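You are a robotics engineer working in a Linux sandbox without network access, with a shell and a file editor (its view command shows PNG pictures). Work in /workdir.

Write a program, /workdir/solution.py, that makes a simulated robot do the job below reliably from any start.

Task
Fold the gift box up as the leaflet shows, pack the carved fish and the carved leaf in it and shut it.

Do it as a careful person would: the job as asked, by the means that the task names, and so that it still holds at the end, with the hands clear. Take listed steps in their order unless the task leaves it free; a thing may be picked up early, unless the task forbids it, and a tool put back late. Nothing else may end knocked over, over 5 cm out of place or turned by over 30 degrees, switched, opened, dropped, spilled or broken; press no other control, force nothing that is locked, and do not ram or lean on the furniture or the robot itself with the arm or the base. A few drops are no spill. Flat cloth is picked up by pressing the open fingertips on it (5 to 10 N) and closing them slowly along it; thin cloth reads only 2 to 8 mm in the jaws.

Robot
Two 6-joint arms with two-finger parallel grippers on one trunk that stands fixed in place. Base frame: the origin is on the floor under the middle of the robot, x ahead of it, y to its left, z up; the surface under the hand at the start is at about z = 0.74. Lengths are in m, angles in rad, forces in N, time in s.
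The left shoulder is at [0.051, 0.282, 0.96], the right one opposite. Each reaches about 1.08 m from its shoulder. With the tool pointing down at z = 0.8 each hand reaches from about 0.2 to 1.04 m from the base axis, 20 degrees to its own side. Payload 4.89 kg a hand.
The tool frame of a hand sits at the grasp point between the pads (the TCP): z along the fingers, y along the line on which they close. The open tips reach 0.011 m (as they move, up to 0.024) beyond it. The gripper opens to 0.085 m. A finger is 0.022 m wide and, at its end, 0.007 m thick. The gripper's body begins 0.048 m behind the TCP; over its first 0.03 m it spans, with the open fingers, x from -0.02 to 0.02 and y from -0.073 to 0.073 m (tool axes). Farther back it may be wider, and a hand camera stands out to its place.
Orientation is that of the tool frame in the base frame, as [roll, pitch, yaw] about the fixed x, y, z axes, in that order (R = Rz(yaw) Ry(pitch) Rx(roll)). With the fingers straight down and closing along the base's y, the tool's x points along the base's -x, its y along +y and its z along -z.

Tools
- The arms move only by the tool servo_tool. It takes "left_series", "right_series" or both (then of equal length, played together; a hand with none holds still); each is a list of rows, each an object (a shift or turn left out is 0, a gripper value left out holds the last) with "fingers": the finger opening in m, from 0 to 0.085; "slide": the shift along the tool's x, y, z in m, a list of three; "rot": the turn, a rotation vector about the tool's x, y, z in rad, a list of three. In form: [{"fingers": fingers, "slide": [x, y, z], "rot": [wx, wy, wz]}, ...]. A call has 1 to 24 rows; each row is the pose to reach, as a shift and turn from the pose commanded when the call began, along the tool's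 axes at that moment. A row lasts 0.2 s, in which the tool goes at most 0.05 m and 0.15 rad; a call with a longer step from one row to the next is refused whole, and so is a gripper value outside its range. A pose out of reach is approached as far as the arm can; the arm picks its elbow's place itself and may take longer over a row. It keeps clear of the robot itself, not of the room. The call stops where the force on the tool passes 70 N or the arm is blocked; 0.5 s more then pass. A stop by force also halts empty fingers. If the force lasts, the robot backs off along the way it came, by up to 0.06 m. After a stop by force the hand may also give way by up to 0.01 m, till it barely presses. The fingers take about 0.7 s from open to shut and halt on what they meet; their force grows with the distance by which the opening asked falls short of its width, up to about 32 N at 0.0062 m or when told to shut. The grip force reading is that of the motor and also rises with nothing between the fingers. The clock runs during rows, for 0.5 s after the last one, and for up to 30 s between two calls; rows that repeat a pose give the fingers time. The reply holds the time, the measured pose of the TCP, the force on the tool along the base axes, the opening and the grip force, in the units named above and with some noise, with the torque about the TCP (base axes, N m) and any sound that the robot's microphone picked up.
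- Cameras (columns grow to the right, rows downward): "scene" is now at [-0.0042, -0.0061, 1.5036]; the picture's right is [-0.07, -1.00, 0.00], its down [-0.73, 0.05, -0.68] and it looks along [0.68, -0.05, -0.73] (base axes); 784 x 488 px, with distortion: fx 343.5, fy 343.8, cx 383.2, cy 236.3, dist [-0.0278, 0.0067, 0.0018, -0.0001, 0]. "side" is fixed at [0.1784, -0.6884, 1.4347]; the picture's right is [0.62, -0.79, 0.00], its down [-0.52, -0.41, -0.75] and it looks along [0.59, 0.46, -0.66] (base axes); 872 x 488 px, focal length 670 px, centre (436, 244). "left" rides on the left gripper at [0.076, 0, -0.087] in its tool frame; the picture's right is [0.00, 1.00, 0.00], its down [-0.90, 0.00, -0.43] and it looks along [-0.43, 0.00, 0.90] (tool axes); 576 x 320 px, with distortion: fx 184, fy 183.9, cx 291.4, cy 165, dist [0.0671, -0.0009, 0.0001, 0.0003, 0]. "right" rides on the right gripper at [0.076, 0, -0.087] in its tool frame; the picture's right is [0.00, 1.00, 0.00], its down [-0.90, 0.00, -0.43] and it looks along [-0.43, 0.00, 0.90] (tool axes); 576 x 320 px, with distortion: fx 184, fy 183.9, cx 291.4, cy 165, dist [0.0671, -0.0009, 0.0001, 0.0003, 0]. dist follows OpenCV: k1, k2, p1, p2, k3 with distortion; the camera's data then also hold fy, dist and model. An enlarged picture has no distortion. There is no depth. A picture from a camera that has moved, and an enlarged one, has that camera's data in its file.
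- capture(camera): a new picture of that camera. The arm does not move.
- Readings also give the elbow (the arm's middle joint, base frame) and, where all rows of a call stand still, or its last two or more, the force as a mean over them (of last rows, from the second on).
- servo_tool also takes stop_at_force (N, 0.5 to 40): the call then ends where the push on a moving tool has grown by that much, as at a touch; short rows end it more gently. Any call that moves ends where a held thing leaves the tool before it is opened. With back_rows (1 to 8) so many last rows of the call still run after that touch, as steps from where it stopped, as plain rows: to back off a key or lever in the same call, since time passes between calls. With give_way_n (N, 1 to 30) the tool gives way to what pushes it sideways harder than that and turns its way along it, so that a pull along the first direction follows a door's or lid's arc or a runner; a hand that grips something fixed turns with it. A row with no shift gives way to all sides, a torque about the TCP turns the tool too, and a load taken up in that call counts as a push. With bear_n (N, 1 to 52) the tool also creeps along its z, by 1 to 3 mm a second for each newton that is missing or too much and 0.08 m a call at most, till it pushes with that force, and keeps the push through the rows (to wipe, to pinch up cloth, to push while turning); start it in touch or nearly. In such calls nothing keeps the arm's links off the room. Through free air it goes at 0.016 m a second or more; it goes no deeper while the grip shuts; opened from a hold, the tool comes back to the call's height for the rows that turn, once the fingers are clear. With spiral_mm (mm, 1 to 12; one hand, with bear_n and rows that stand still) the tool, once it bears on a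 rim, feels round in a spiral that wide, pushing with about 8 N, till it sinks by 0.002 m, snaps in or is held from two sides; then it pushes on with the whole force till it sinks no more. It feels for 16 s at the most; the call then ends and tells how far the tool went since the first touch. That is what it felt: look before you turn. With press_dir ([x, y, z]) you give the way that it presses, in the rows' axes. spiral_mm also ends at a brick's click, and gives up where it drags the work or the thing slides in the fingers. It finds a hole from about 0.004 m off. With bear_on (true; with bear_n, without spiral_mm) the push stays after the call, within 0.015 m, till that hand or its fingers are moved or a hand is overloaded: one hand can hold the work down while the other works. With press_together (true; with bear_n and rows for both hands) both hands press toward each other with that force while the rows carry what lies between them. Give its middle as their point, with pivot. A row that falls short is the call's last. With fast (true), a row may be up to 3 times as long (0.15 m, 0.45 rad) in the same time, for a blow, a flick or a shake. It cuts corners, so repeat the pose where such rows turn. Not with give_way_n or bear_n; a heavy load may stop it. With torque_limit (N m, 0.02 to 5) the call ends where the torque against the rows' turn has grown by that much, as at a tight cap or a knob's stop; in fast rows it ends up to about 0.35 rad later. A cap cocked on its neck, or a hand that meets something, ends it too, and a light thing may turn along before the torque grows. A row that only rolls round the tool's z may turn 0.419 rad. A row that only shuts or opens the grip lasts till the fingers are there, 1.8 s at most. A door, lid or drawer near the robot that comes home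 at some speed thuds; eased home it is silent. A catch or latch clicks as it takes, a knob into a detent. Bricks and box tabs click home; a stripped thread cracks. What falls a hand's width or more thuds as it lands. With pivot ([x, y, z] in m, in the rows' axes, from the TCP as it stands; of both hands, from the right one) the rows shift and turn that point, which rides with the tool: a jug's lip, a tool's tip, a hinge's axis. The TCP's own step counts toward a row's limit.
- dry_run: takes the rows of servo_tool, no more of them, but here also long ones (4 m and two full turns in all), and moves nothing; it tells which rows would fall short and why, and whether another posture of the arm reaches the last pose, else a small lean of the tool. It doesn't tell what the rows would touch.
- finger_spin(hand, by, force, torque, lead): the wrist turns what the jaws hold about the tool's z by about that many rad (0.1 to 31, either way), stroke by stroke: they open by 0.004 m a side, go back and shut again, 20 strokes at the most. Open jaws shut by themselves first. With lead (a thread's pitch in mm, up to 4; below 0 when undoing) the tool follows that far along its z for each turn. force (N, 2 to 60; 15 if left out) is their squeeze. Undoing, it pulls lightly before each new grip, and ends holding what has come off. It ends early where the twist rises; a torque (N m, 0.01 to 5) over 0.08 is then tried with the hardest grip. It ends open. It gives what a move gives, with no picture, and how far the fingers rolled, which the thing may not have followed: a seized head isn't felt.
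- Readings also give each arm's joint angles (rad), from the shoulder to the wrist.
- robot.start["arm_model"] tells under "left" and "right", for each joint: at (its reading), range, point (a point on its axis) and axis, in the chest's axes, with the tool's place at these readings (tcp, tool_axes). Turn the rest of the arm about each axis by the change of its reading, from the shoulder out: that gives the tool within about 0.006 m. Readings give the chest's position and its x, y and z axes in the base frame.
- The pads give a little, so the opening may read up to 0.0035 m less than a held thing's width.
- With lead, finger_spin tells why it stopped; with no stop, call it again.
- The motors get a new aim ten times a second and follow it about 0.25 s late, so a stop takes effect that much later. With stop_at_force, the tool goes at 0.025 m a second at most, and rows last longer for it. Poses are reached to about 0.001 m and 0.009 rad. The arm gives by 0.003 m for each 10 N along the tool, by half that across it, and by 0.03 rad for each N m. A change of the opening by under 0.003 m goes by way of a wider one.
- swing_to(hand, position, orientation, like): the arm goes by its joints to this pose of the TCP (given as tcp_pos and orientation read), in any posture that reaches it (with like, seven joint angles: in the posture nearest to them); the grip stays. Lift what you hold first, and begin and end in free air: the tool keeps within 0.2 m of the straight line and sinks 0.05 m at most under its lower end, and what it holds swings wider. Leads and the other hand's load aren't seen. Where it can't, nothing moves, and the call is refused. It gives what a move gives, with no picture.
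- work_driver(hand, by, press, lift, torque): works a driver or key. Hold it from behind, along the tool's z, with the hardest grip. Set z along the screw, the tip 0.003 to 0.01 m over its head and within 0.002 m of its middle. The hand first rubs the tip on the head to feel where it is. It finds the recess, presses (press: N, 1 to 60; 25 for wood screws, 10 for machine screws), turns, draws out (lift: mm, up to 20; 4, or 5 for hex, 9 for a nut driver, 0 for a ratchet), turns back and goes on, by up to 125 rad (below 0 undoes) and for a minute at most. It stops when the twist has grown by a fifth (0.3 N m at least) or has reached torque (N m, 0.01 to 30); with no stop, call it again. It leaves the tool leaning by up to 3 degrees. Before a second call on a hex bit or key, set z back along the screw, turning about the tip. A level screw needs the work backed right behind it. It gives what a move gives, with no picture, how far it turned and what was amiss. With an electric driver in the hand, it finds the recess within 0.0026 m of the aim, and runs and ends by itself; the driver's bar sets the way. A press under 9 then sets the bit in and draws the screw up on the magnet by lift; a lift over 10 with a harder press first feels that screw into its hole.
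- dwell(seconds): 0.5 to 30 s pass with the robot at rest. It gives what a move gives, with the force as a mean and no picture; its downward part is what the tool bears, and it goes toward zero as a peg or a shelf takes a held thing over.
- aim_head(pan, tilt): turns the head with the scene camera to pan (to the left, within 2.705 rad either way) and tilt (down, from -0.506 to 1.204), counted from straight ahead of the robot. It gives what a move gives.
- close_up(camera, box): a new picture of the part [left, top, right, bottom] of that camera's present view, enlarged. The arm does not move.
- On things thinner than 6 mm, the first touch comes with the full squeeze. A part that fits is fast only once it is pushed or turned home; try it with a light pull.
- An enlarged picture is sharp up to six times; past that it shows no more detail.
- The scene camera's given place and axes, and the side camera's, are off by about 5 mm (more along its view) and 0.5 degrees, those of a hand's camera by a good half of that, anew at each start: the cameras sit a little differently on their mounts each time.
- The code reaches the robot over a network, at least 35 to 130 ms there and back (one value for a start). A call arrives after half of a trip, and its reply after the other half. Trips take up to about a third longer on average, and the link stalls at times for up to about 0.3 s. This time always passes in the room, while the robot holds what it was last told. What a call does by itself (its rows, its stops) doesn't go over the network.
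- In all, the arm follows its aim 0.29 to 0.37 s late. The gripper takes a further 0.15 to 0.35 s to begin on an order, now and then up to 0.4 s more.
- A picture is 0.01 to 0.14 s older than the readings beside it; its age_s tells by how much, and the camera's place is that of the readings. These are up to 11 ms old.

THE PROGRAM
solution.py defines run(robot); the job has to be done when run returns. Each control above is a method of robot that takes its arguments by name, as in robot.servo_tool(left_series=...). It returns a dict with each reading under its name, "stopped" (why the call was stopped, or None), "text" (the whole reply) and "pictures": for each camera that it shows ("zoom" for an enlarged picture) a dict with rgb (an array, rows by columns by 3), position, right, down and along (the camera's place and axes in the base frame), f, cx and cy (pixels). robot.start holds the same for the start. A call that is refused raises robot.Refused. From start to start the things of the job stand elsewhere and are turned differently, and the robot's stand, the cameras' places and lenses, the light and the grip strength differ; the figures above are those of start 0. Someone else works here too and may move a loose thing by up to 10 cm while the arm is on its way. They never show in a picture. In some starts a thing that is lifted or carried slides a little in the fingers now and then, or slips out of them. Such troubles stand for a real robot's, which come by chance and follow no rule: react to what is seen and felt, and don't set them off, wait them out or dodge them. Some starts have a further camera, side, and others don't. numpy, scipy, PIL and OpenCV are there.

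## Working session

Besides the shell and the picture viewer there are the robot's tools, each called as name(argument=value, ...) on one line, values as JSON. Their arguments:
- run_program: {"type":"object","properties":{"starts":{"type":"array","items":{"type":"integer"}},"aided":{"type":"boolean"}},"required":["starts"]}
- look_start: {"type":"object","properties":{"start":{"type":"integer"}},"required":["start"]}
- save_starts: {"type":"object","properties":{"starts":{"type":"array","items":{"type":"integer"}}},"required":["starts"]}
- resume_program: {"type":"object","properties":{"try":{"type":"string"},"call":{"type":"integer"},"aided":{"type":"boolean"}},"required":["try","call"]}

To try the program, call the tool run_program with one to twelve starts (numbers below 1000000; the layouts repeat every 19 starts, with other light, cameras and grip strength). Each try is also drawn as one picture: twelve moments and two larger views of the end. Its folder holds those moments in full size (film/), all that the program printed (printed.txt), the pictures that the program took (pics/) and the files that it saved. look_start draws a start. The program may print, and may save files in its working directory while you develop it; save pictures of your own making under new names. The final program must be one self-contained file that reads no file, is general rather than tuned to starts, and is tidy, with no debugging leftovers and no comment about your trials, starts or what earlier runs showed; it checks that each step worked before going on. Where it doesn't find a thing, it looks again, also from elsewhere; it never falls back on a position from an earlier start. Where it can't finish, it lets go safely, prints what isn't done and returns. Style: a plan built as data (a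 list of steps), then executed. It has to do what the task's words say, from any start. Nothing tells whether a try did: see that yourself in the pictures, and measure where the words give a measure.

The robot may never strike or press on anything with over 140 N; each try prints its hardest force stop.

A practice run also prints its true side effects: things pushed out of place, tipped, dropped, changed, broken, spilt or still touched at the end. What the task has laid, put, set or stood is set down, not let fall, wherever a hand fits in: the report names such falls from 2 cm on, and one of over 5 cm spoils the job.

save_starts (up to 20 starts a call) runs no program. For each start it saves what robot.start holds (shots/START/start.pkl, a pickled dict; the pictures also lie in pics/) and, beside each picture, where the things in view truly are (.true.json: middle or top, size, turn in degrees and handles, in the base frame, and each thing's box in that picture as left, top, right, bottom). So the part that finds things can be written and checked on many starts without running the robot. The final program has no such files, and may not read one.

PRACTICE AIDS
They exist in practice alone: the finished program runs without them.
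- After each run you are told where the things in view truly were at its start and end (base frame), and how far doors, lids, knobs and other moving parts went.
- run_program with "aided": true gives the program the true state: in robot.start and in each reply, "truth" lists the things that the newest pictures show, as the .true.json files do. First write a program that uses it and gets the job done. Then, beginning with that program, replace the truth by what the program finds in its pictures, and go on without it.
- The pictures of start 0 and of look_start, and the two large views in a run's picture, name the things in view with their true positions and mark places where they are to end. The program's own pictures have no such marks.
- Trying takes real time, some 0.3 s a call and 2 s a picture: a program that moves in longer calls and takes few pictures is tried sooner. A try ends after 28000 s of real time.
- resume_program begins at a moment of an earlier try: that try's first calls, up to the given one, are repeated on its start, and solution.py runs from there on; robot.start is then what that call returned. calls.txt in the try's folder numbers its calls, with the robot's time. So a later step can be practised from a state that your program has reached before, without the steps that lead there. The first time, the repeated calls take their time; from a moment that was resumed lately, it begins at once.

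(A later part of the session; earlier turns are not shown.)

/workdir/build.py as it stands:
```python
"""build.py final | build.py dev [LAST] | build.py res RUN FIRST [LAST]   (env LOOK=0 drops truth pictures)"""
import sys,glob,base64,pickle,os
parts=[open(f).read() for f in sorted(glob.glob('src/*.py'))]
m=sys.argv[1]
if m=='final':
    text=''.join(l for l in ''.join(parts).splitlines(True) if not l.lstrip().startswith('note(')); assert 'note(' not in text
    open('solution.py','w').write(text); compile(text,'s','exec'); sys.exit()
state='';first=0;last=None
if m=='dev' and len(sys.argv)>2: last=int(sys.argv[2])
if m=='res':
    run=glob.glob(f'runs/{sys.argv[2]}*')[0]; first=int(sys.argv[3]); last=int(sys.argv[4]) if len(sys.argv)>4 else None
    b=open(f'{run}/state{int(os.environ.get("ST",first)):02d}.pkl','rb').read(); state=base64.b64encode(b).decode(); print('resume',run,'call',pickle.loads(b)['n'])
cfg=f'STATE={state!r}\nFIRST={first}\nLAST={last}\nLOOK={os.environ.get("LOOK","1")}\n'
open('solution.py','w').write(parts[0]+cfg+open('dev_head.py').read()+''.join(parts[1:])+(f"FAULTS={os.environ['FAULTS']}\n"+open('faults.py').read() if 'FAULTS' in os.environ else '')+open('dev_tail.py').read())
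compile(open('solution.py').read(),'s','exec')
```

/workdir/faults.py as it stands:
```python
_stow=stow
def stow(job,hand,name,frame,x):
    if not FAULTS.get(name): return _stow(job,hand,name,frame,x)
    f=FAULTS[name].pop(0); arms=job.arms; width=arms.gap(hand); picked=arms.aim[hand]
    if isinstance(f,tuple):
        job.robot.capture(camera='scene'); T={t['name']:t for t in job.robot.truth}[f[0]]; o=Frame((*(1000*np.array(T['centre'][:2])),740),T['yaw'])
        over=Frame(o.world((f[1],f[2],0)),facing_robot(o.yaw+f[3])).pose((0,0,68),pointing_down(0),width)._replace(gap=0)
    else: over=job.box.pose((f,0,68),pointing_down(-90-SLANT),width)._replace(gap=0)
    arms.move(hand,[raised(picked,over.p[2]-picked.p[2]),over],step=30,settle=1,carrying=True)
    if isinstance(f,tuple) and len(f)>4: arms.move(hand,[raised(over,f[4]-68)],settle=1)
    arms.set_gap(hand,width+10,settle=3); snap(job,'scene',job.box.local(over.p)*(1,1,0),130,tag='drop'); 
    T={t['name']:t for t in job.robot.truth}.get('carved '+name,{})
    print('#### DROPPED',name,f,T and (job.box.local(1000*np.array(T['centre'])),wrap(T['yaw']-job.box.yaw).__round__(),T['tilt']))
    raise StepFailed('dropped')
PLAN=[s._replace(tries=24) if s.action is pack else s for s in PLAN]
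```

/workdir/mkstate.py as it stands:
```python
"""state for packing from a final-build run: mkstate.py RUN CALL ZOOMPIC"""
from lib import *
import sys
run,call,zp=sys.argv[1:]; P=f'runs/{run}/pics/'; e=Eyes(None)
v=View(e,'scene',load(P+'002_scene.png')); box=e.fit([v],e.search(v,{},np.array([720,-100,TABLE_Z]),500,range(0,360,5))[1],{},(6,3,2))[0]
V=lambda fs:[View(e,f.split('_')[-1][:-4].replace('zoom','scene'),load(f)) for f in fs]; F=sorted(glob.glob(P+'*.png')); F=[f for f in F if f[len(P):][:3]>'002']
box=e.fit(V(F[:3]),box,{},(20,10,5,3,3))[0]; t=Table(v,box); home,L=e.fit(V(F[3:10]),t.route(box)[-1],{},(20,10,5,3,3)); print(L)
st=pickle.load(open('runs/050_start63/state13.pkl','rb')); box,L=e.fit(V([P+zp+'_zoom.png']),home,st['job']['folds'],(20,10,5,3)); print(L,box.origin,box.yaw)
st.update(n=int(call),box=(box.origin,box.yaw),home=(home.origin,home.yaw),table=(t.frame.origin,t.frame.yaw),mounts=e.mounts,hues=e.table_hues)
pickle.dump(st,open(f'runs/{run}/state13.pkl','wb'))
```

```bash
cd /workdir && cat src/c_place.py src/d_fold.py
```

```text
# ---------------------------------------------------------------- bringing the blank to the table's edge

SHOULDER = {"left": np.array([60.0, 420.0]), "right": np.array([60.0, -420.0])}
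REACH = 880.0           # from the shoulder, with the fingers pointing down
TABLE_RIM = 12.0        # bare wood between the table's edge and its green top
CAGE_GAP = 50.0


def mirrored(spots):
    return [(s * u, v) for s in (-1, 1) for u, v in spots]


class Table:
    """The table as the head sees it: a frame on its near edge, and the room around the things on it."""

    def __init__(self, view, box):
        self.chart = chart = Chart((750, 0, TABLE_Z), 600, 4)
        green = ndimage.binary_opening(chart.of(view, view.table) > 0.5, iterations=2)
        rows = np.flatnonzero(green.sum(axis=1) > 30)
        if len(rows) < 50:
            raise StepFailed("the table is not seen")
        edge = chart.points[rows, green[rows].argmax(axis=1)]
        slope, offset = stats.siegelslopes(edge[:, 0], edge[:, 1])
        self.frame = Frame((offset - chart.cell / 2 - TABLE_RIM, 0, TABLE_Z), -90 - np.degrees(np.arctan(slope)))
        blank = chart.covered(map(box.world, slabs({})))
        taken = ~green & ~ndimage.binary_dilation(blank) & (self.frame.local(chart.points)[..., 1] > TABLE_RIM + 6)
        taken = ndimage.binary_opening(taken, np.ones((4, 4)))
        labels = ndimage.label(ndimage.binary_opening(taken & (chart.of(view, view.grey) > 0.5)))[0]
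        tall = (labels > 0) & (np.bincount(labels.ravel())[labels] * chart.cell ** 2 > 40000)   # leaflet and walls
        self.room, self.headroom = chart.distances(taken), chart.distances(tall)

    def woodwork(self):
        """Pieces of the table's plane that show its rim and the shelves, which are coloured like card."""
        return [self.frame.world([(x + u, v, 0) for u in (0, 100) for v in (-200, TABLE_RIM + 6)])
                for x in range(-700, 600, 100)]

    def route(self, box):
        """Frames through which the blank slides, clear of all else, to where it is best folded."""
        step = np.array([10.0, 10.0, 5.0])
        first = np.array([-100, OVERHANG_Y - 50, -180])
        x, y, twist = first[:, None, None, None] + step[:, None, None, None] * np.indices((56, 42, 72))

        def at(u, v):
            across, ahead = x + u * cos(twist) - v * sin(twist), y + u * sin(twist) + v * cos(twist)
            return self.frame.world(np.stack([across, ahead, 0 * x], -1))

        def lack(values, spots, wanted):
            return np.maximum(wanted - np.min([self.chart.read(values, at(*spot)) for spot in spots], axis=0), 0)
        outline = mirrored([(30, -165), (81, -162), (122, -120), (132, -80), (150, -35), (150, 0), (150, 35), (132, 65),
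                            (130, 98), (122, 130), (119, 165), (119, 214), (92, 245), (66, 272), (22, 272)])
        hands = mirrored([(BLANK_X + PAD_HALF, 0)])
        facing = np.where(cos(twist) > 0, 1, -1)
        faults = [lack(self.room, outline, 24), lack(self.headroom, hands, 115),
                  np.maximum(60 - (y + 55 * cos(twist)), 0), np.maximum(150 * abs(sin(twist)) + 15 - y, 0)]
        faults += [np.maximum(np.linalg.norm(at(SIGN[hand] * facing * 150, 0)[..., :2] - SHOULDER[hand], axis=-1) - REACH, 0)
                   for hand in HANDS]
        toll = 0.2 + sum((fault / 6) ** 2 for fault in faults)

        fingers = mirrored([(190, -80), (160, -30), (160, 20), (190, 80), (190, 115), (160, 160), (160, 230)])
        wrists = mirrored([(230, 0), (230, 75), (130, 200)])
        unease = (abs(x - 30) / 4 + 3 * abs(twist) + 3 * toll
                  + (lack(self.room, fingers, 8) / 1.5) ** 2 + (lack(self.headroom, wrists, 70) / 6) ** 2)
        way = np.where((abs(y - OVERHANG_Y) < 1) & (abs(twist) < 11), unease, np.inf)
        toll[[0, -1]] = toll[:, [0, -1]] = np.inf
        offsets = np.indices((3, 3, 3)).reshape(3, -1).T - 1
        lengths = np.linalg.norm(offsets, axis=1)
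        for _ in range(90):
            way = np.minimum(way, toll + ndimage.grey_erosion(way, structure=-lengths.reshape(3, 3, 3), mode="wrap"))

        start = (np.array([*self.frame.local(box.origin)[:2], wrap(box.yaw - self.frame.yaw)]) - first) / step
        nodes = [np.clip(np.round(start).astype(int), (1, 1, 0), np.array(way.shape) - (2, 2, 0))]
        while True:
            here = tuple(nodes[-1] % way.shape)
            onward = way[tuple(((nodes[-1] + offsets) % way.shape).T)] + lengths + toll[here]
            if onward.min() > way[here] + 1e-6:
                break
            nodes.append(nodes[-1] + offsets[onward.argmin()])
        path = ndimage.uniform_filter1d(np.array([start] * 3 + nodes[1:] + nodes[-1:] * 3), 5, axis=0, mode="nearest")
        return [Frame(self.frame.world((u, v, 0)), self.frame.yaw + angle) for u, v, angle in first + step * path]


def outward(hand):
    """Fingers down and closing along the box's y, the camera on the hand's own side."""
    return pointing_down(90 - 90 * SIGN[hand])


def park(job, hands=HANDS, height=150):
    """Take the hands out of the head's view of the table."""
    job.arms.travel({hand: tip_pose((470, -SIGN[hand] * 420, TABLE_Z + 250), pointing_down(180), FULL_GAP)
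                     for hand in hands}, height, step=48)


def find_blank(job):
    """Give the table as it is now, and find the blank from the head or else from a hand."""
    park(job)
    for camera in ("scene", "right", "left"):
        view = job.eyes.look(camera)
        sureness, box = job.eyes.search(view, {}, np.array([720, -100, TABLE_Z]), 500, range(0, 360, 5))
        if sureness > 0.6:
            job.box = job.eyes.fit([view], box, {}, (6, 3, 2))[0]
            return Table(job.eyes.newest["scene"], job.box)
    raise StepFailed("the blank is not seen")


def survey(job, views=()):
    """Fit the blank to pictures from both hands and the head; tell whether it lies still, where it was."""
    eyes = job.eyes
    views = [*views, eyes.look("left"), eyes.look("right"), eyes.close_up(surroundings(job.box))]
    mounts = dict(eyes.mounts)
    box, lengths = eyes.fit(views, job.box, {}, (20, 10, 5, 3, 3))
    note(job, f'survey {lengths} {eyes.mounts}', box=box)
    if min(lengths[:-1]) < 200 or lengths[-1] < 350:
        eyes.mounts = mounts
        return False
    job.box = box
    return True


def surroundings(box, margin=30):
    return box.world([(x * (BLANK_X + margin), y, z) for x in (-1, 1)
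                      for y, z in ((-165 - margin, 0), (272 + margin, 0), (200 + margin, 130))])


class Cage:
    """Both hands at the blank's side edges, two fingertips each, for as much of a route as the arms can follow."""

    def __init__(self, table, route):
        def leg(facing):
            return list(takewhile(lambda frame: facing * cos(frame.yaw - table.frame.yaw) > -0.06, route))

        def room(y):
            fingers, knuckles = (route[0].world([(x, y + v, 0) for x in (-160, -145, 145, 160) for v in (-half, half)])
                                 for half in (32, 70))
            return min(*table.chart.read(table.room, fingers), *table.chart.read(table.headroom, knuckles) - 20, 20)
        self.facing = max((1, -1), key=lambda facing: len(leg(facing)))
        self.frames = leg(self.facing)
        self.y = max((0, 8, -8, 16, -16), key=room)
        self.heading = {}
        for hand in HANDS:
            heading = 90 - 90 * SIGN[hand] * self.facing
            beyond_wrist = max(cos(frame.yaw + heading) for frame in self.frames) > 0.7
            self.heading[hand] = heading + 180 * beyond_wrist

    def poses(self, frame, x, z, gap=CAGE_GAP):
        return {hand: frame.pose((s * self.facing * (x + PAD_HALF), self.y, z), pointing_down(self.heading[hand]), gap)
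                for hand, s in SIGN.items()}

    def follow(self, arms, stations, **options):
        arms.move_both({hand: [self.poses(*station)[hand] for station in stations] for hand in HANDS}, **options)

    def hover(self, job):
        job.arms.travel(self.poses(job.box, BLANK_X + 8, 120, FULL_GAP), 120, step=48, settle=1)

    def slide(self, job):
        """Slide the blank along the frames; tell whether the fingers had it between them."""
        arms, box, wide, tight = job.arms, job.box, BLANK_X + 8, BLANK_X - 2.3
        self.follow(arms, [(box, wide, z) for z in (40, 12, 6, 3, 0.5)], settle=2)
        note(job, 'down', HANDS)
        caged = all(arms.force(hand)[2] < 4.5 for hand in HANDS)
        if caged:
            self.follow(arms, [(box, tight, 0.5)], step=3, settle=2)
            note(job, 'caged', HANDS)
            caged = self.facing * (arms.force("right") - arms.force("left")) @ box.R[:, 0] > 2.5
        if caged:
            self.follow(arms, [(frame, tight, 0.5) for frame in self.frames], settle=2)
            job.box = self.frames[-1]
            note(job, 'moved', HANDS, look=True)
        self.follow(arms, [(job.box, wide - 2, z) for z in (0.5, 20)] + [(job.box, wide, 120, FULL_GAP)], settle=1)
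        return caged


def bring_blank(job):
    """Slide and turn the blank until its front flaps reach over the table's edge, where a finger gets under them."""
    arms = job.arms
    for _ in range(8):
        table = find_blank(job)
        rough = Cage(table, table.route(job.box))
        rough.hover(job)
        if not survey(job):
            continue
        job.table = table = Table(job.eyes.newest["scene"], job.box)
        route = table.route(job.box)
        cage = Cage(table, route)
        if (cage.facing, cage.heading) != (rough.facing, rough.heading):
            park(job)
            cage.hover(job)
        if not cage.slide(job) or len(cage.frames) < len(route):
            continue
        views = [job.eyes.look(hand) for hand in HANDS]
        for swing in (0, 65):
            headings = {hand: -90 - swing * cos(heading) for hand, heading in cage.heading.items()}
            arms.move_both({hand: [job.box.pose((SIGN[hand] * 150, 0, 120), pointing_down(heading), FULL_GAP)]
                            for hand, heading in headings.items()}, settle=1)
            if not swing:
                views += [job.eyes.look(hand) for hand in HANDS]
        if survey(job, views) and np.linalg.norm(route[-1].local(job.box.origin)) < 11:
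            job.home = job.box
            return
    raise StepFailed("the blank does not come to the table's edge")


# ---------------------------------------------------------------- the tray

def locate(job):
    """Find the box anew, where it was or else farther off, from the head or else from a hand; give the view."""
    eyes, folds = job.eyes, job.folds
    for camera in ("scene", "scene", "left", "right", "scene"):
        view = eyes.close_up(surroundings(job.box)) if camera == "scene" else eyes.look(camera)
        box, (length,) = eyes.fit([view], job.box, folds, (10, 5, 3))
        elsewhere = eyes.search(view, folds, job.box.origin, 420, job.box.yaw + np.arange(-48, 49, 4))[1]
        elsewhere, (other_length,) = eyes.fit([view], elsewhere, folds)
        note(job, f'locate {length} {other_length} {job.box.local(elsewhere.origin)[:2]}', box=box)
        if other_length > 1.2 * length + 50:
            box, length = elsewhere, other_length
        if length >= 150:
            shift, job.box = np.linalg.norm(box.origin - job.box.origin), box
            if shift < 20:
                return view
    raise StepFailed("the box is not seen")


def check_fold(job, crease, unfolded):
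    """See that the box looks as job.folds has it, and not as it would with this crease at the other angle."""
    view = locate(job)
    view.card &= ~view.covered(job.table.woodwork())
    folded, failed = (view.agreement(job.box, folds) for folds in (job.folds, {**job.folds, crease: unfolded}))
    note(job, f'check {crease} {folded} {folded - failed}')
    if failed > folded + 40:
        job.folds[crease] = unfolded
        raise StepFailed(f"the {crease} is not folded")


def hold_floor(job, hand, x=40.0, y=0.0, lean=25.0, back=0.0):
    """Take over pressing the box's floor on the table, with shut fingers that lean out of the other hand's way."""
    arms, s = job.arms, SIGN[hand]
    R = turn(EX, -back) @ turn(EY, lean * s) @ outward(hand)
    lowest = -np.sign(R[2, :2].round(3)) * (PAD_HALF, PAD_THICK)

    def at(z):
        return job.box.pose((s * x, y, z), R, 0, lowest)
    if job.holder == hand:
        return
    if not job.holder:
        locate(job)
    arms.travel({hand: at(8)}, 70)
    arms.move(hand, [at(-14)], step=5, settle=2)
    require(arms.tip(hand, lowest)[2] < TABLE_Z + 8, "something lies on the floor of the box")
    arms.press(hand, -EZ, 34)
    aim = arms.aim[hand]
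    arms.move(hand, [aim._replace(p=aim.p + arms.force(hand) * (1, 1, 0) / 2.9)], settle=2)     # no sideways push
    note(job, 'hold', hand, lowest)
    if job.holder:
        lift_off(job, job.holder)
    job.holder = hand


def lift_off(job, hand):
    """Raise the hand out of the box, a little toward its shoulder."""
    aim = job.arms.aim[hand]
    inward = np.append(unit(SHOULDER[hand] - aim.p[:2]), 0)
    job.arms.move(hand, [raised(aim, 20), raised(aim, 55), raised(aim._replace(p=aim.p + 25 * inward), 85)])
    if job.holder == hand:
        job.holder = None


def raise_side(job, hand):
    """Lift the side by pushing on its edge, and bend it far over so that it springs back to upright."""
    arms, s = job.arms, SIGN[hand]
    corner = (-PAD_HALF, 0)

    def at(x, z):
        return job.box.pose((s * x, 0, z), outward(hand), 0, corner)

    def arc(radius, angle):
        return at(SIDE_X + radius * cos(angle) + MID * sin(angle), MID + radius * sin(angle) - MID * cos(angle))
    hold_floor(job, OTHER[hand])
    arms.travel({hand: at(139, 6)}, 70)
    arms.move(hand, [at(138, -1), at(124, -1.5)], step=3.5, settle=2)
    note(job, 'edge', hand, corner)
    require(s * arms.force(hand) @ job.box.R[:, 0] > 8, "the edge of the side is not felt")
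    arms.move(hand, [arc(37.5, a) for a in span(0, 60, 6)], settle=2)
    arms.move(hand, [arc(np.interp(a, (60, 100, 135), (37.5, 39, 42)), a) for a in span(68, 138, 8)], settle=2)
    arms.move(hand, [arc(42, a) for a in span(144, 176, 6)], settle=2)
    note(job, 'flat', hand, corner)
    arms.move(hand, [arc(42, 140), arc(44, 115), at(75, 50), at(80, 70)], step=12)
    job.folds.update({hand + " side": 85, hand + " front ear": -38, hand + " back ear": -38})
    check_fold(job, hand + " side", 0)


def fold_ear(job, hand, end):
    """Sweep the ear in with one finger while the other backs the side, and pinch its crease."""
    arms, s = job.arms, SIGN[hand]
    way, pinch = (1, 0) if end == "back" else (-1, 17)

    def at(x, y, z=18, gap=36):
        return job.box.pose((s * x, way * y, z), pointing_down(-90), gap)
    hold_floor(job, OTHER[hand])
    arms.travel({hand: at(164, 98)}, 70)
    arms.move(hand, [at(84, 98), at(74, 85), at(74, 66), at(72.5, 58), at(72.5, 42)], step=12, settle=2)
    arms.move(hand, [at(75, 42, gap=22)] * 2 + [at(79, 42, gap=pinch)] * 2 + [at(81, 42, gap=pinch)], settle=2)
    note(job, 'pinched', hand)
    pinched = arms.gap(hand)
    arms.move(hand, [at(80, 42, gap=21)] * 3 + [at(76, 42, gap=26)] * 2 + [at(72.5, 42)] * 2)
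    arms.move(hand, [at(72.5, 58), at(74, 80), at(74, 85, 70)], step=20)
    require(pinched > 1.5 * CARD, "the ear is not in the jaws")
    job.folds[f"{hand} {end} ear"] = 88
    check_fold(job, f"{hand} {end} ear", -38)


def at_front(job, hand, y, z, lean, gap=FULL_GAP, depth=0.0):
    """The jaws astride the front wall; (y, z) is on the outer pad, depth from its tip."""
    s, R = SIGN[hand], turn(EX, lean) @ outward(hand)
    return job.box.pose((s * 15, y, z) + depth * R[:, 2], R, gap, (0, s * gap / 2))


def crease_front(job, hand):
    """Get a finger under the flaps beyond the table's edge and bend them at the top of the wall."""
    arms = job.arms

    def under_end(angle, lean, radius=93):
        return at_front(job, hand, -WALL_Y - radius * cos(angle), radius * sin(angle), lean, 48, 15)

    def about_top(angle, radius, depth):
        y, z = -111 - radius * cos(angle) - MID * sin(angle), 7 + radius * sin(angle) - MID * cos(angle)
        return at_front(job, hand, y, z, 0, 48, depth)
    start = under_end(0, 30, 105)
    arms.travel({hand: start}, 100)
    lifting = [under_end(a, 30) for a in span(0, 20, 5)] + [under_end(20, lean) for lean in span(24, 0, 8)]
    arms.move(hand, lifting, step=9, settle=2)
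    note(job, '20', hand)
    arms.move(hand, [about_top(a, 49, 15) for a in span(36, 88, 8)], settle=2)
    arms.move(hand, [about_top(a, 34, 0) for a in span(96, 136, 9)], settle=2)
    note(job, '130', hand)
    require(np.linalg.norm(arms.force(hand)) > 1.5, "the inner wall is not felt")
    arms.move(hand, [at_front(job, hand, y, z, 0, 48) for y, z in ((-112, 42), (-125, 62))], step=20)
    job.folds["wall top"] = 57


def raise_front(job, hand):
    """Stand the front wall up against the ears, its top crease bent beforehand so that it will roll inward."""
    arms = job.arms

    def at(*place):
        return at_front(job, hand, *place)

    def about_foot(angle, radius):
        return at(-WALL_Y - radius * cos(angle), MID + radius * sin(angle), np.interp(angle, (0, 40), (46, 50)))
    if job.holder:
        lift_off(job, job.holder)
    hold_floor(job, OTHER[hand], 0, 38, 20, 30)
    locate(job)
    if "wall top" not in job.folds:
        crease_front(job, hand)
        arms.move(hand, [at(-125 - 30 * k, 62 - 17 * k, 35 * k) for k in span(0, 1, 0.2)])
    else:
        arms.travel({hand: at(-155, 45, 35)}, 130)
    arms.move(hand, [at(-136, 8, 40), at(-123, -4, 44), about_foot(-7, 44)], step=25)
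    note(job, 'under', hand)
    arms.move(hand, [about_foot(a, np.interp(a, (30, 80), (43, 39))) for a in span(0, 84, 8)], settle=2)
    note(job, '86', hand)
    require("front wall" in job.folds or np.linalg.norm(arms.force(hand)) > 1.2, "the front wall is not felt")
    job.folds["front wall"] = 45


def pinch_front(job, hand, lean):
    """The jaws shut on the doubled wall. Leaning inward they also pull, so that the inner tip presses the harder."""
    return at_front(job, hand, -68 + min(lean, 0), 9, lean, max(job.arms.gap(hand) - 6, 10))._replace(gap=0)


def roll_front(job, hand):
    """Close the jaws on the raised flaps, so that the inner wall rolls over the ears and down."""
    arms = job.arms

    def at(*place):
        return at_front(job, hand, *place)
    arms.move(hand, [at(-70, 39, 50, gap) for gap in span(80, 42, 5.5)], settle=1)
    down = [at(-69, z, 0, gap) for z, gap in ((32, 42), (26, 38), (20, 34), (15, 30), (11, 26), (9, 26))]
    arms.move(hand, [at(-70, 39, lean, 42) for lean in span(43, 0, 8)] + down, step=4, settle=2)
    note(job, 'down', hand)
    arms.move(hand, [pinch_front(job, hand, 0)], settle=3)
    note(job, f'pinched {arms.reply[hand + "_finger_force"]}', hand)
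    require(arms.gap(hand) > 2.5 * CARD, "the inner wall is not in the jaws")


def lock_tabs(job, hand):
    """Rock the pinched wall until its tabs have slid over their slots, and press it down until both click."""
    arms, s = job.arms, SIGN[hand]

    def on_top(z):
        return job.box.pose((s * 30, -63, z), turn(EY, 15 * s) @ outward(hand), 0, (PAD_HALF, 0))

    def clicked():
        return arms.heard.count("click") >= 2
    for _ in range(16):
        for lean in (14, -5):
            arms.move(hand, [pinch_front(job, hand, lean)], settle=1)
            note(job, f'lean {lean}', hand)
        if not clicked() and arms.gap(hand) > 10.7:
            continue
        arms.move(hand, [pinch_front(job, hand, 0)], settle=1)
        arms.set_gap(hand, 26, settle=3)
        arms.travel({hand: on_top(55)}, 85, settle=1)
        arms.move(hand, [on_top(38)], step=5, settle=2)
        note(job, 'seated', hand, (PAD_HALF, 0))
        if clicked():
            break
        arms.travel({hand: at_front(job, hand, -72, 9, 0, 34)}, 85)
        arms.move(hand, [at_front(job, hand, -68, 9, 0, 10)._replace(gap=0)], settle=3)
    require(clicked(), "the tabs do not click into their slots")
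    lift_off(job, job.holder)
    lift_off(job, hand)
    job.folds = {name: 90 for name in PANELS if name.endswith(("side", "ear")) or name in creases("inner wall")}
```

```bash
cd /workdir && cat src/e_lid.py src/g_shut.py src/z_main.py dev_head.py dev_tail.py; python3 mkstate.py 051_start2029 156 192
```

```text
# ---------------------------------------------------------------- the lid

UPRIGHT = WALL_Y + 8     # y of the lid while it is held upright


def on_back(radius, angle, behind=0.0):
    """(y, z) on the unbent back wall and lid when they are raised by angle."""
    return WALL_Y + radius * cos(angle) + behind * sin(angle), MID + radius * sin(angle) - behind * cos(angle)


def astride_front(job, hand, z, gap, tilt=0.0):
    """The jaws astride the front wall, the box tilted by that much about its front edge."""
    s, tip = SIGN[hand], turn(EX, tilt)
    point = (0, -68, tilt / 13) + tip @ (s * 40, 68 - 63.1, z)
    return job.box.pose(point, tip @ turn(EY, 35 * s) @ outward(hand), gap)


def grip_front(job, hand):
    arms = job.arms
    arms.move(hand, [astride_front(job, hand, z, 40) for z in (85, 60, 25)])
    arms.set_gap(hand, 0, settle=3)
    note(job, 'gripped', hand)
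    require(6 < arms.gap(hand) < 12.5, "the front wall is not in the jaws")
    job.holder = hand


def let_go(job, hand):
    job.arms.set_gap(hand, 40, settle=2)
    lift_off(job, hand)


def stands_at(job, place):
    return np.linalg.norm(place.local(job.box.origin)) < 20 and abs(wrap(job.box.yaw - place.yaw)) < 8


def slide_tray(job, hand, place):
    """Take the tray by its front wall and slide it to that frame."""
    park(job)
    locate(job)
    job.arms.travel({hand: astride_front(job, hand, 100, 40)}, 130)
    grip_front(job, hand)
    job.box = place
    job.arms.move(hand, [astride_front(job, hand, 25, 0)], step=8, settle=1)
    let_go(job, hand)
    park(job)
    locate(job)
    require(stands_at(job, place), "the tray does not slide")


def at_wing(job, hand, x, y, z, gap, swing=0.0, pad=1, lean=45.0):
    """The leading corner of the rear pad (pad=1) or of the jaws' middle (0), x outside a wing's crease."""
    s = SIGN[hand]
    R = turn(EZ, -s * swing) @ turn(EY, lean * s) @ outward(hand)
    return job.box.pose((s * (WING_X + x), y, z), R, gap, (-PAD_HALF, -s * pad * gap / 2))


def raise_back(job, hand):
    """Tilt the box to get a finger under a wing, sweep the lid upright and hold it by its corner."""
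    arms, holder = job.arms, OTHER[hand]
    arms.move_both({h: [job.box.pose((SIGN[h] * 150, 0, 100), turn(EY, SIGN[h] * 30) @ outward(h), 40)] for h in HANDS})
    locate(job)
    grip_front(job, holder)
    arms.move(hand, [at_wing(job, hand, 52, 190, z, FULL_GAP, lean=30) for z in (100, 50)])
    arms.move(holder, [astride_front(job, holder, 25, 0, tilt) for tilt in (4, 9, 13)])
    arms.move(hand, [at_wing(job, hand, x, 190, z, FULL_GAP, lean=30) for x, z in ((42, 22), (22, 15))], step=10)
    arms.move(holder, [astride_front(job, holder, 24, 0, tilt) for tilt in (9, 4, -1)])
    arms.move(hand, [at_wing(job, hand, 22, *on_back(115, a, MID), np.interp(a, (55, 85), (85, 24)))
                     for a in span(26, 86, 6)], settle=1)
    note(job, 'upright', hand, (-11, 0))
    arms.move(hand, [at_wing(job, hand, x, UPRIGHT, z, 20, pad=0) for x, z in ((15, 135), (-20, 145))], step=15)
    arms.move(hand, [at_wing(job, hand, -20, UPRIGHT, 145, 0, pad=0)], settle=3)
    note(job, 'pinched', hand, (-11, 0))
    require(arms.gap(hand) > 1.2, "the lid is not in the jaws")
    let_go(job, holder)
    arms.press(hand, -EZ, 3)
    note(job, 'seated', hand, (-11, 0))
    job.folds["back wall"] = 36


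def fold_flap(job, hand):
    arms = job.arms

    def at(ahead, up, gap=0):
        return job.box.pose((0, UPRIGHT - ahead, MID + WALL + LID + up), outward(hand), gap)
    start = at(-20, 55)
    arms.move(hand, [raised(arms.aim[hand], 130), start, at(-20, 28)])
    arms.move(hand, [at(*spot) for spot in ((0, 28), (12, 24), (22, 14), (27, 0), (27, -12))], step=7, settle=2)
    note(job, 'pushed', HANDS)
    felt = np.linalg.norm(arms.force(hand))
    arms.move(hand, [at(27, 0), at(27, 40)], step=15)
    require(felt > 1.5, "the flap is not felt")
    job.folds["flap"] = 58


def pinched_wing(job, hand, angle, gap=0, radius=11):
    return at_wing(job, hand, radius * cos(angle), UPRIGHT - radius * sin(angle), 116, gap, angle, 0)


def turn_wing(job, hand):
    """Pinch the wing and bend it square, no farther: its spring against the side is what keeps the lid shut."""
    arms = job.arms
    arms.set_gap(hand, 30, settle=1)
    arms.move(hand, [pinched_wing(job, hand, 0, 30)], step=20)
    arms.move(hand, [pinched_wing(job, hand, 0)], settle=3)
    require(arms.gap(hand) > 1.2, "the wing is not in the jaws")
    arms.move(hand, [pinched_wing(job, hand, a) for a in span(8, 88, 8.25)], settle=2)
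    note(job, 'turned', HANDS, (-11, 0))
    require(arms.gap(hand) > 1.2, "the wing slid out of the jaws")
    arms.move(hand, [pinched_wing(job, hand, a) for a in span(80, 47, 8.25)])
    job.folds[hand + " wing"] = 43


def leave_wing(job, hand):
    job.arms.set_gap(hand, 16, settle=1)
    job.arms.move(hand, [pinched_wing(job, hand, 47, 16, 55)], step=15)


def fold_wings(job, hand):
    """The hands take turns at holding the lid up; then it is let back while the tray is held."""
    arms, other = job.arms, OTHER[hand]
    arms.move(hand, [at_wing(job, hand, 50, UPRIGHT, z, 30, pad=0) for z in (200, 150)])
    turn_wing(job, hand)
    turn_wing(job, other)
    leave_wing(job, other)
    arms.move(other, [job.box.pose((SIGN[other] * 100, -40, 130), turn(EY, SIGN[other] * 35) @ outward(other), 40)])
    grip_front(job, other)
    leave_wing(job, hand)
    let_go(job, other)
    park(job)
    check_fold(job, "back wall", 0)


# ---------------------------------------------------------------- shutting

def leaning(hand, lean=30.0):
    """Fingers closing along the box's x and leaning to the hand's side, the camera toward the robot."""
    return turn(EY, lean * SIGN[hand]) @ pointing_down(-90)


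def on_lid(along, ajar, above=MID):
    """(y, z) on the lid, along from its hinge, when it is ajar by that angle."""
    return WALL_Y - along * cos(ajar) + above * sin(ajar), MID + WALL + along * sin(ajar) + above * cos(ajar)


def at_rim(job, hand, y, z, pitch=22.0):
    """The lowest rear corner of the shut fingers over the front wall, across from the other hand."""
    s = SIGN[hand]
    return job.box.pose((-s * 36, y, z), turn(EX, pitch) @ leaning(hand), 0, (-PAD_HALF, -s * PAD_THICK))


def at_lid(job, hand, y, z, pitch=0.0, x=50.0, lean=17.0, toe=0.0, gap=58.0):
    """The lowest front corner of the inner fingertip."""
    s = SIGN[hand]
    R = turn(EX, pitch) @ turn(EZ, -s * toe) @ leaning(hand, lean)
    return job.box.pose((s * x, y, z), R, gap, (PAD_HALF, s * gap / 2))


def astride_lid(job, hand, ajar, squeeze=0.0):
    """The end of the inner fingertip on the lid's front edge, where the lid cannot push the box away."""
    y, z = on_lid(LID + 0.5, ajar)
    folded, slope = np.clip(squeeze / 0.6, 0, 1), 56 - ajar
    return at_lid(job, hand, y - 11 * cos(slope), z - 11 * sin(slope), 14 - 8 * folded + 0.8 * slope,
                  53.5 - 25 * squeeze, 31 + 4 * folded, 3 * folded)


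def look_at_lid(job):
    """See whether the lid lies back, or stands ajar with its wings in the tray."""
    states = [(angle, 0, 43) for angle in (36, 46)] + [(46, angle, 47) for angle in (12, 24)]
    states += [(90, angle, 87) for angle in (40, 52, 64, 76, 88)]
    states = [{**job.folds, "back wall": back, "lid": lid, "left wing": wing, "right wing": wing}
              for back, lid, wing in states]
    view = job.eyes.close_up(surroundings(job.box))
    note(job, f'lid {[view.agreement(job.box, folds) for folds in states]}')
    job.folds = max(states, key=lambda folds: view.agreement(job.box, folds))
    locate(job)


def wings_are_in(job):
    return job.folds["back wall"] == 90


def bring_tray(job, hand):
    """Put the open tray back where it was folded, if it has strayed."""
    park(job)
    look_at_lid(job)
    if not wings_are_in(job) and not stands_at(job, job.home):
        slide_tray(job, hand, job.home)


def press_rim(job, hand):
    """Hold the tray down by its front wall."""
    arms = job.arms
    arms.move(hand, [at_rim(job, hand, -54, z) for z in (120, 60)])
    arms.move(hand, [at_rim(job, hand, -54, 42)], step=5, settle=2)
    note(job, 'rim', hand, (-11, 7))
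    require(arms.force(hand)[2] > 5, "the front wall is not felt")
    job.holder = hand


def lower_lid(job, hand):
    """Sweep the lid forward from behind, and step over onto its front edge."""
    arms = job.arms
    arms.move(hand, [at_lid(job, hand, 110, 220)] + [at_lid(job, hand, 222, z, x=-20) for z in (200, 80)])
    edge = [on_back(WALL + LID, a, MID) for a in span(35, 88, 6)]
    arms.move(hand, [at_lid(job, hand, y, z - 20, x=np.interp(y, (110, 190), (50, -20))) for y, z in edge]
              + [at_lid(job, hand, *on_lid(104 + 12 * k, 85 - 29 * k), -20 * k) for k in span(0, 1, 0.2)], settle=2)
    note(job, '56', hand, (11, 29))
    arms.move(hand, [at_lid(job, hand, *on_lid(LID + 12, 54), -20)], step=5, settle=4)
    note(job, 'over', hand, (11, 29))
    arms.move(hand, [astride_lid(job, hand, 56)], step=8, settle=6)
    note(job, 'on top', hand, (11, 29))
    push = arms.force(hand) @ job.box.R
    require(push[2] > max(push[1], 0.8), "the lid's edge is not under the fingertip")


def tuck_wings(job, hand):
    """Squeeze both wings in with the outer fingers while the inner ones lower the lid between the sides."""
    arms = job.arms

    def leaving(h, x, z):
        return arms.aim[h]._replace(p=arms.aim[h].p + job.box.R @ (SIGN[h] * x, 0, z))
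    arms.move(hand, [at_rim(job, hand, y, z) for y, z in ((-60, 56), (-80, 90), (-80, 190))]
              + [raised(astride_lid(job, hand, 56), z) for z in (70, 15, 0)], settle=1)
    job.holder = None
    note(job, 'both', HANDS)
    arms.move_both({h: [astride_lid(job, h, 56, k) for k in span(0.1, 1, 0.1)] for h in HANDS}, settle=2)
    note(job, 'squeezed', HANDS)
    arms.move_both({h: [astride_lid(job, h, a, 1) for a in span(53, 42, 3)] for h in HANDS}, settle=2)
    note(job, '42', HANDS)
    require(sum(arms.force(h)[2] for h in HANDS) < 9, "a wing is caught on the rim")
    arms.move_both({h: [astride_lid(job, h, a, 1) for a in span(39, 24, 3)] for h in HANDS}, settle=2)
    note(job, '24', HANDS)
    arms.move_both({h: [leaving(h, *away) for away in ((7, 0), (14, 1), (30, 20))] for h in HANDS})
    arms.move_both({h: [at_lid(job, h, -25, 165, x=105, lean=30)] for h in HANDS}, settle=1)
    look_at_lid(job)
    require(wings_are_in(job), "the lid springs open again")


def tuck_flap(job, hand):
    """Push the flap in behind the front wall while the other hand backs the box and presses the lid down."""
    arms, closer = job.arms, OTHER[hand]
    box = job.box.shifted((0, 3, 0))

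    def backing(ajar, behind=0.0, up=0.0):
        """The rear fingertip behind the back wall, the front one on the lid."""
        R = turn(EX, -ajar - 8) @ outward(closer)
        return box.pose((0, WALL_Y + 2 + behind, 36 + up), R, FULL_GAP, (0, -SIGN[closer] * FULL_GAP / 2))

    def tucking(y, z=57):
        return box.pose((0, y, z), turn(EX, 15) @ pointing_down(-90), 0, (-PAD_HALF, 0))
    arms.move(hand, [tucking(-90, 140), tucking(-72, 105)])
    arms.move(closer, [backing(28, 20, 70), backing(28, 20), backing(27)], settle=1)
    note(job, 'backed', HANDS)
    arms.move(hand, [tucking(*spot) for spot in ((-68, 90), (-62, 80), (-55, 73), (-51, 66), (-51, 57))], step=6, settle=2)
    note(job, 'tucked', HANDS)
    arms.move(closer, [backing(a) for a in span(24, 11, 2.5)], settle=2)
    note(job, '11', HANDS)
    arms.move(hand, [tucking(-78), tucking(-100, 100)])
    arms.move(closer, [backing(a) for a in span(9, -2, 2.5)], settle=2)
    note(job, 'shut', HANDS)
    arms.move(closer, [backing(4, 5, 5), backing(4, 10, 70)], settle=2)
    note(job, 'free', HANDS)
    park(job)
    job.folds.update({"lid": 90, "flap": 90, "left wing": 90, "right wing": 90})
    check_shut(job, hand)


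def check_shut(job, hand):
    """No wing may stand out as seen from the head, nor the lid or its flap as seen from the side."""
    for side in HANDS:
        check_fold(job, side + " wing", 43)
    job.arms.travel({hand: job.box.pose((SIGN[hand] * 150, 30, 125), leaning(hand, 50), FULL_GAP)}, 150, settle=1)
    view = job.eyes.look(hand)
    park(job, [hand])
    scores = {ajar: view.agreement(job.box, {**job.folds, "lid": 90 - ajar}) - 15 * ajar for ajar in (0, 2, 4, 6, 9, 12)}
    note(job, f'ajar {scores}')
    require(max(scores, key=scores.get) < 5, "the lid stands ajar")
    require(view.agreement(job.box, {**job.folds, "flap": 40}) < scores[0] + 100, "the flap stands out")


# ---------------------------------------------------------------- the plan

class Job:
    """The robot and what is known of the work."""

    def __init__(self, robot):
        self.robot, self.arms, self.eyes = robot, Arms(robot), Eyes(robot)
        self.table = self.box = self.home = self.holder = None
        self.folds, self.packed = {}, []


# A step that follows on begins where the step before it ends, so that one is repeated with it.
Step = namedtuple("Step", "name action arguments tries follows_on unless", defaults=(3, False, lambda job: False))

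PLAN = [
    Step("bring the blank to the table's edge", bring_blank, ()),
    Step("raise the right side", raise_side, ("right",)),
    Step("raise the left side", raise_side, ("left",)),
    Step("fold the left back ear in", fold_ear, ("left", "back")),
    Step("fold the left front ear in", fold_ear, ("left", "front")),
    Step("fold the right back ear in", fold_ear, ("right", "back")),
    Step("fold the right front ear in", fold_ear, ("right", "front")),
    Step("raise the front wall", raise_front, ("right",)),
    Step("roll the front wall over the ears", roll_front, ("right",), follows_on=True),
    Step("lock its tabs in the slots", lock_tabs, ("right",), follows_on=True),
    Step("raise the back wall", raise_back, ("left",)),
    Step("fold the lid's flap in", fold_flap, ("right",), follows_on=True),
    Step("fold the lid's wings in", fold_wings, ("right",), follows_on=True),
    Step("pack the fish", pack, ("left", "fish", 37), tries=8),
    Step("pack the leaf", pack, ("left", "leaf", -37), tries=8),
    Step("bring the tray to its place", bring_tray, ("right",)),
    Step("hold the tray", press_rim, ("left",), follows_on=True, unless=wings_are_in),
    Step("lower the lid", lower_lid, ("right",), follows_on=True, unless=wings_are_in),
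    Step("tuck the wings in", tuck_wings, ("left",), follows_on=True, unless=wings_are_in),
    Step("tuck the flap in and shut the lid", tuck_flap, ("left",), follows_on=True),
]


def stand_clear(job):
    """Let go of everything, the holding hand last, and take the hands out of the way."""
    arms = job.arms
    for hand in sorted(HANDS, key=lambda hand: hand == job.holder):
        with suppress(StepFailed, job.robot.Refused):
            if arms.gap(hand) > arms.aim[hand].gap + 30:        # a carving is in the jaws
                touch_down(job, hand, 24)
            if arms.gap(hand) > arms.aim[hand].gap + 1:
                arms.set_gap(hand, arms.gap(hand) + 12, settle=2)
            pose = arms.measured(hand)
            arms.move(hand, [pose._replace(p=pose.p - 70 * pose.R[:, 2])], step=15)
        with suppress(StepFailed, job.robot.Refused):
            park(job, [hand])
    job.holder = None


def carry_out(job, plan):
    index, failures = 0, Counter()
    while index < len(plan):
        step = plan[index]
        try:
            if not step.unless(job):
                step.action(job, *step.arguments)
            index += 1
        except (StepFailed, job.robot.Refused) as trouble:
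            print(f"Could not {step.name}: {trouble}.")
            stand_clear(job)
            failures[index] += 1
            if failures[index] == step.tries:
                print("Not done: " + "; ".join(left.name for left in plan[index:]) + ".")
                return
            while index and plan[index].follows_on:
                index -= 1
    print("The box is folded, packed and shut.")


def run(robot):
    carry_out(Job(robot), PLAN)
import pickle, base64, time, traceback
np.set_printoptions(precision=1,suppress=True,linewidth=200)
_log=open('log.txt','w')
def print(*a):
    _log.write(' '.join(map(str,a))+'\n'); _log.flush()
SHORT={'left side':'LS','right side':'RS','left front ear':'LFE','right front ear':'RFE','left back ear':'LBE','right back ear':'RBE','front wall':'FW','wall top':'WT','inner wall':'IW','back wall':'BW','lid':'LID','lid flap':'FLAP','left lid wing':'LW','right lid wing':'RW'}
SKIP=('t:','left_tcp','right_tcp','left_ori','right_ori','left_wrist_force:','right_wrist_force:','left_ft','right_ft','left_fi','right_fi','left_j','right_j','left_e','right_e','chest','head','left joints','right joints','left_mean','right_mean')
class Spy:
    def __init__(s,r,n=0): s._r=r; s.n=n; s.start=r.start; s.Refused=r.Refused; s.truth=r.start.get('truth'); s.cams={k:{a:b for a,b in v.items()} for k,v in r.start.get('pictures',{}).items()}
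    def __getattr__(s,k):
        f=getattr(s._r,k)
        def call(**kw):
            s.n+=1; r=f(**kw)
            if r.get('truth'): s.truth=r['truth']
            s.cams.update(r.get('pictures',{}))
            ex=[l[:230] for l in r['text'].split('\n') if l and not l.startswith(SKIP)]
            if ex and k not in('close_up','capture'): print('   >>',s.n,ex)
            return r
        return call
def _proj(p,X):
    d=np.asarray(X)/1000-p['position']; z=d@p['along']; return p['cx']+p['f']*(d@p['right'])/z,p['cy']+p['f']*(d@p['down'])/z,z
SIZE={'scene':(784,488),'side':(872,488),'left':(576,320),'right':(576,320)}
def snap(job,cam,X=(0,0,30),half=190,tag=''):
    r=job.robot
    if cam in HANDS: im=r.capture(camera=cam)['pictures'][cam]['rgb'][::-1,::-1]
    else:
        if cam not in r.cams: r.capture(camera=cam)
        u,v,z=_proj(r.cams[cam],job.box.world(X)); W,H=SIZE[cam]; w=min(W/2,half/1000*r.cams[cam]['f']/z); h=w*H/W
        u=np.clip(u,w,W-w); v=np.clip(v,h,H-h)
        im=r.close_up(camera=cam,box=[float(u-w),float(v-h),float(u+w),float(v+h)])['pictures']['zoom']['rgb']
    cv2.imwrite(f's{r.n:03d}_{cam}_{tag.replace(" ","_")}.png',im[:,:,::-1])
def truth_line(job):
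    T={t['name']:t for t in job.robot.truth or []}
    if 'gift box' not in T or job.box is None: return ''
    b=T['gift box']
    if T.get('gift box inner wall',{'now':95}).get('now',0)>85: T={k:v for k,v in T.items() if not(('side' in k or 'ear' in k or 'front wall' in k or 'top' in k or 'inner' in k) and abs(v.get('now',0)-90)<(3 if 'side' in k else 6))}
    items=' '.join(f"{n}{job.box.local(1000*np.array(T['carved '+n]['centre'])).round()}" for n in('fish','leaf') if 'carved '+n in T and 'flap' in job.folds)
    return items+f" box{job.box.local(1000*np.array(b['centre']))} {wrap(b['yaw']-job.box.yaw):.1f}/{b.get('tilt')} "+' '.join(f"{v}{T['gift box '+k]['now']:.0f}" for k,v in SHORT.items() if abs(T.get('gift box '+k,{}).get('now',0))>1)
def note(job,tag,hand=None,corner=(0,0),look=False,pic=(),box=None):
    if job is None: return print('    ',tag)
    a=job.arms
    if box is not None:
        tag+=f' d{job.box.local(box.origin)[:2]} {wrap(box.yaw-job.box.yaw):.1f}'
    look=look and job.robot.truth
    if look and LOOK: job.robot.capture(camera=look if isinstance(look,str) else 'scene')
    o=f"[{job.robot.n} {a.reply['t']:.0f}s] {tag}:"
    for h in ([hand] if isinstance(hand,str) else hand or []): o+=f" {h[0]} tip{job.box.local(a.tip(h,corner))} F{a.force(h)@job.box.R} g{a.gap(h):.1f}"
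    print(o,truth_line(job))
    for cam in pic: snap(job,cam,tag=tag)
    if pic and LOOK: job.robot.capture(camera='scene')
def true_box(job):
    T={t['name']:t for t in job.robot.truth}; c=1000*np.array(T['gift box']['centre']); c[2]=740
    job.box=Frame(c,T['gift box']['yaw'])
def _save(job,i):
    fr=lambda v:v and (v.origin,v.yaw)
    pickle.dump({'n':job.robot.n,'box':fr(job.box),'home':fr(job.home),'table':job.table and fr(job.table.frame),'job':{k:v for k,v in job.__dict__.items() if k not in('robot','arms','eyes','box','table','home')},'mounts':job.eyes.mounts,'hues':job.eyes.table_hues,
      'aim':{h:tuple(p) for h,p in job.arms.aim.items()},'reply':{k:v for k,v in job.arms.reply.items() if k not in('pictures','truth')}},open(f'state{i:02d}.pkl','wb'))
def run(robot):
    t0=time.time()
    if STATE:
        st=pickle.loads(base64.b64decode(STATE)); spy=Spy(robot,st['n']); spy.start={**st['reply'],**robot.start}; job=Job(spy)
        job.__dict__.update(st['job']); job.box=Frame(*st['box']); job.home=Frame(*st.get('home',st['box'])); job.table=Table.__new__(Table); job.table.frame=Frame(*st['table']); job.eyes.mounts=st['mounts']; job.eyes.table_hues=st['hues']
        job.arms.aim={h:Pose(*p) for h,p in st['aim'].items()}
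        for h in HANDS:
            if np.linalg.norm(job.arms.force(h))<1 and np.linalg.norm(job.arms.aim[h].p-job.arms.measured(h).p)>3: job.arms.take_aim(h); print('resync',h)
    else: job=Job(Spy(robot))
    def wrapped(i,step):
        def f(job,*args):
            try: step.action(job,*args)
            except Exception as e:
                print('FAILED',step.name,repr(e),traceback.extract_tb(e.__traceback__)[1].line[:90] if isinstance(e,StepFailed) else traceback.format_exc()); note(job,'failed',HANDS,pic=['scene']); _save(job,50+i); raise
            note(job,f'== {i} {step.name} ({time.time()-t0:.0f})'); _save(job,i+1)
        return step._replace(action=f)
    carry_out(job,[wrapped(i,s) for i,s in enumerate(PLAN)][FIRST:LAST])
    note(job,'end',pic=['scene'])
[630, 725, 620, 690, 465, 395, 1010]
[745] [ 618.3 -119.2  740. ] -90.09328780976392
```

```bash
cd /workdir && python3 build.py res 051_start2029 13 15
```

```text
resume runs/051_start2029 call 156
```

resume_program(try="051_start2029", call=156, aided=true)

```text
start 2029: the program ran to its end; ended at 495 s after 97 calls; force stops 0; side effects: none; picture: runs/055_start2029/film.png
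truly, at the start (base frame, m): gift box middle [0.786, -0.142, 0.741], turned -62.0 degrees; carved fish middle [0.698, 0.18, 0.758], turned -111.0 degrees; gift box inside top [0.788, -0.141, 0.743], turned -62.0 degrees; carved leaf middle [0.777, 0.15, 0.758], turned -111.0 degrees; gift box wall top middle [0.684, -0.195, 0.741], turned to -0.0 degrees (shut 90.0, open 0.0); gift box right front ear middle [0.755, -0.281, 0.741], turned to -0.0 degrees (shut 90.0, open 0.0); gift box inner wall middle [0.661, -0.207, 0.741], turned to 0.0 degrees (shut 90.0, open 0.0); gift box front wall middle [0.707, -0.183, 0.741], turned to -0.0 degrees (shut 90.0, open 0.0); gift box right side middle [0.837, -0.238, 0.741], turned to 0.0 degrees (shut 90.0, open 0.0); gift box left front ear middle [0.654, -0.087, 0.741], turned to -0.0 degrees (shut 90.0, open 0.0); order board middle [0.737, 0.164, 0.744], turned -111.0 degrees; gift box left side middle [0.736, -0.045, 0.741], turned to 0.0 degrees (shut 90.0, open 0.0); gift box right back ear middle [0.915, -0.197, 0.741], turned to 0.0 degrees (shut 90.0, open 0.0); gift box back wall middle [0.865, -0.1, 0.741], turned to -0.0 degrees (shut 90.0, open 0.0); gift box left back ear middle [0.814, -0.004, 0.741], turned to 0.0 degrees (shut 90.0, open 0.0); duster middle [0.686, 0.399, 0.758], its own corners [[0.747, 0.461, 0.741], [0.788, 0.343, 0.753], [0.56, 0.338, 0.741], [0.644, 0.506, 0.741]], 34% lying open
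truly, at the end (base frame, m): gift box middle [0.62, -0.118, 0.741], turned -90.0 degrees; carved fish middle [0.623, -0.157, 0.752], turned 149.0 degrees; gift box inside top [0.622, -0.118, 0.743], turned -90.0 degrees; carved leaf middle [0.625, -0.079, 0.752], turned 151.0 degrees; gift box lid middle [0.774, -0.119, 0.803], turned to -0.3 degrees (shut 90.0, open 0.0); gift box left back ear middle [0.683, -0.057, 0.764], turned to 92.4 degrees (shut 90.0, open 0.0); gift box back wall middle [0.705, -0.118, 0.755], turned to 35.3 degrees (shut 90.0, open 0.0); gift box right back ear middle [0.682, -0.179, 0.764], turned to 91.3 degrees (shut 90.0, open 0.0); gift box left lid wing middle [0.77, -0.024, 0.814], turned to 43.5 degrees (shut 90.0, open 0.0); gift box wall top middle [0.557, -0.117, 0.787], turned to 89.8 degrees (shut 90.0, open 0.0); gift box lid flap middle [0.824, -0.119, 0.856], turned to 56.9 degrees (shut 90.0, open 0.0); gift box left side middle [0.621, -0.031, 0.764], turned to 89.2 degrees (shut 90.0, open 0.0); gift box right lid wing middle [0.769, -0.213, 0.814], turned to 43.5 degrees (shut 90.0, open 0.0); gift box right side middle [0.62, -0.204, 0.764], turned to 89.2 degrees (shut 90.0, open 0.0); gift box inner wall middle [0.56, -0.117, 0.764], turned to 89.3 degrees (shut 90.0, open 0.0); gift box front wall middle [0.553, -0.117, 0.764], turned to 89.3 degrees (shut 90.0, open 0.0)
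truly, parts that move: gift box wall top turns from 90 (shut) to 0 (open) degrees: -0 at the start, -0 to 119.2 on the way, 89.8 at the end; gift box right front ear turns from 90 (shut) to 0 (open) degrees: -0 at the start, -78.8 to 159 on the way, 89.6 at the end; gift box inner wall turns from 90 (shut) to 0 (open) degrees: 0 at the start, 0 to 105.2 on the way, 89.3 at the end; gift box front wall turns from 90 (shut) to 0 (open) degrees: -0 at the start, -0 to 90.6 on the way, 89.3 at the end; gift box right side turns from 90 (shut) to 0 (open) degrees: 0 at the start, 0 to 161.2 on the way, 89.2 at the end; gift box left front ear turns from 90 (shut) to 0 (open) degrees: -0 at the start, -78.8 to 157.2 on the way, 89.6 at the end; gift box left side turns from 90 (shut) to 0 (open) degrees: 0 at the start, -0.1 to 161.3 on the way, 89.2 at the end; gift box right back ear turns from 90 (shut) to 0 (open) degrees: 0 at the start, -78.9 to 172 on the way, 91.3 at the end
```

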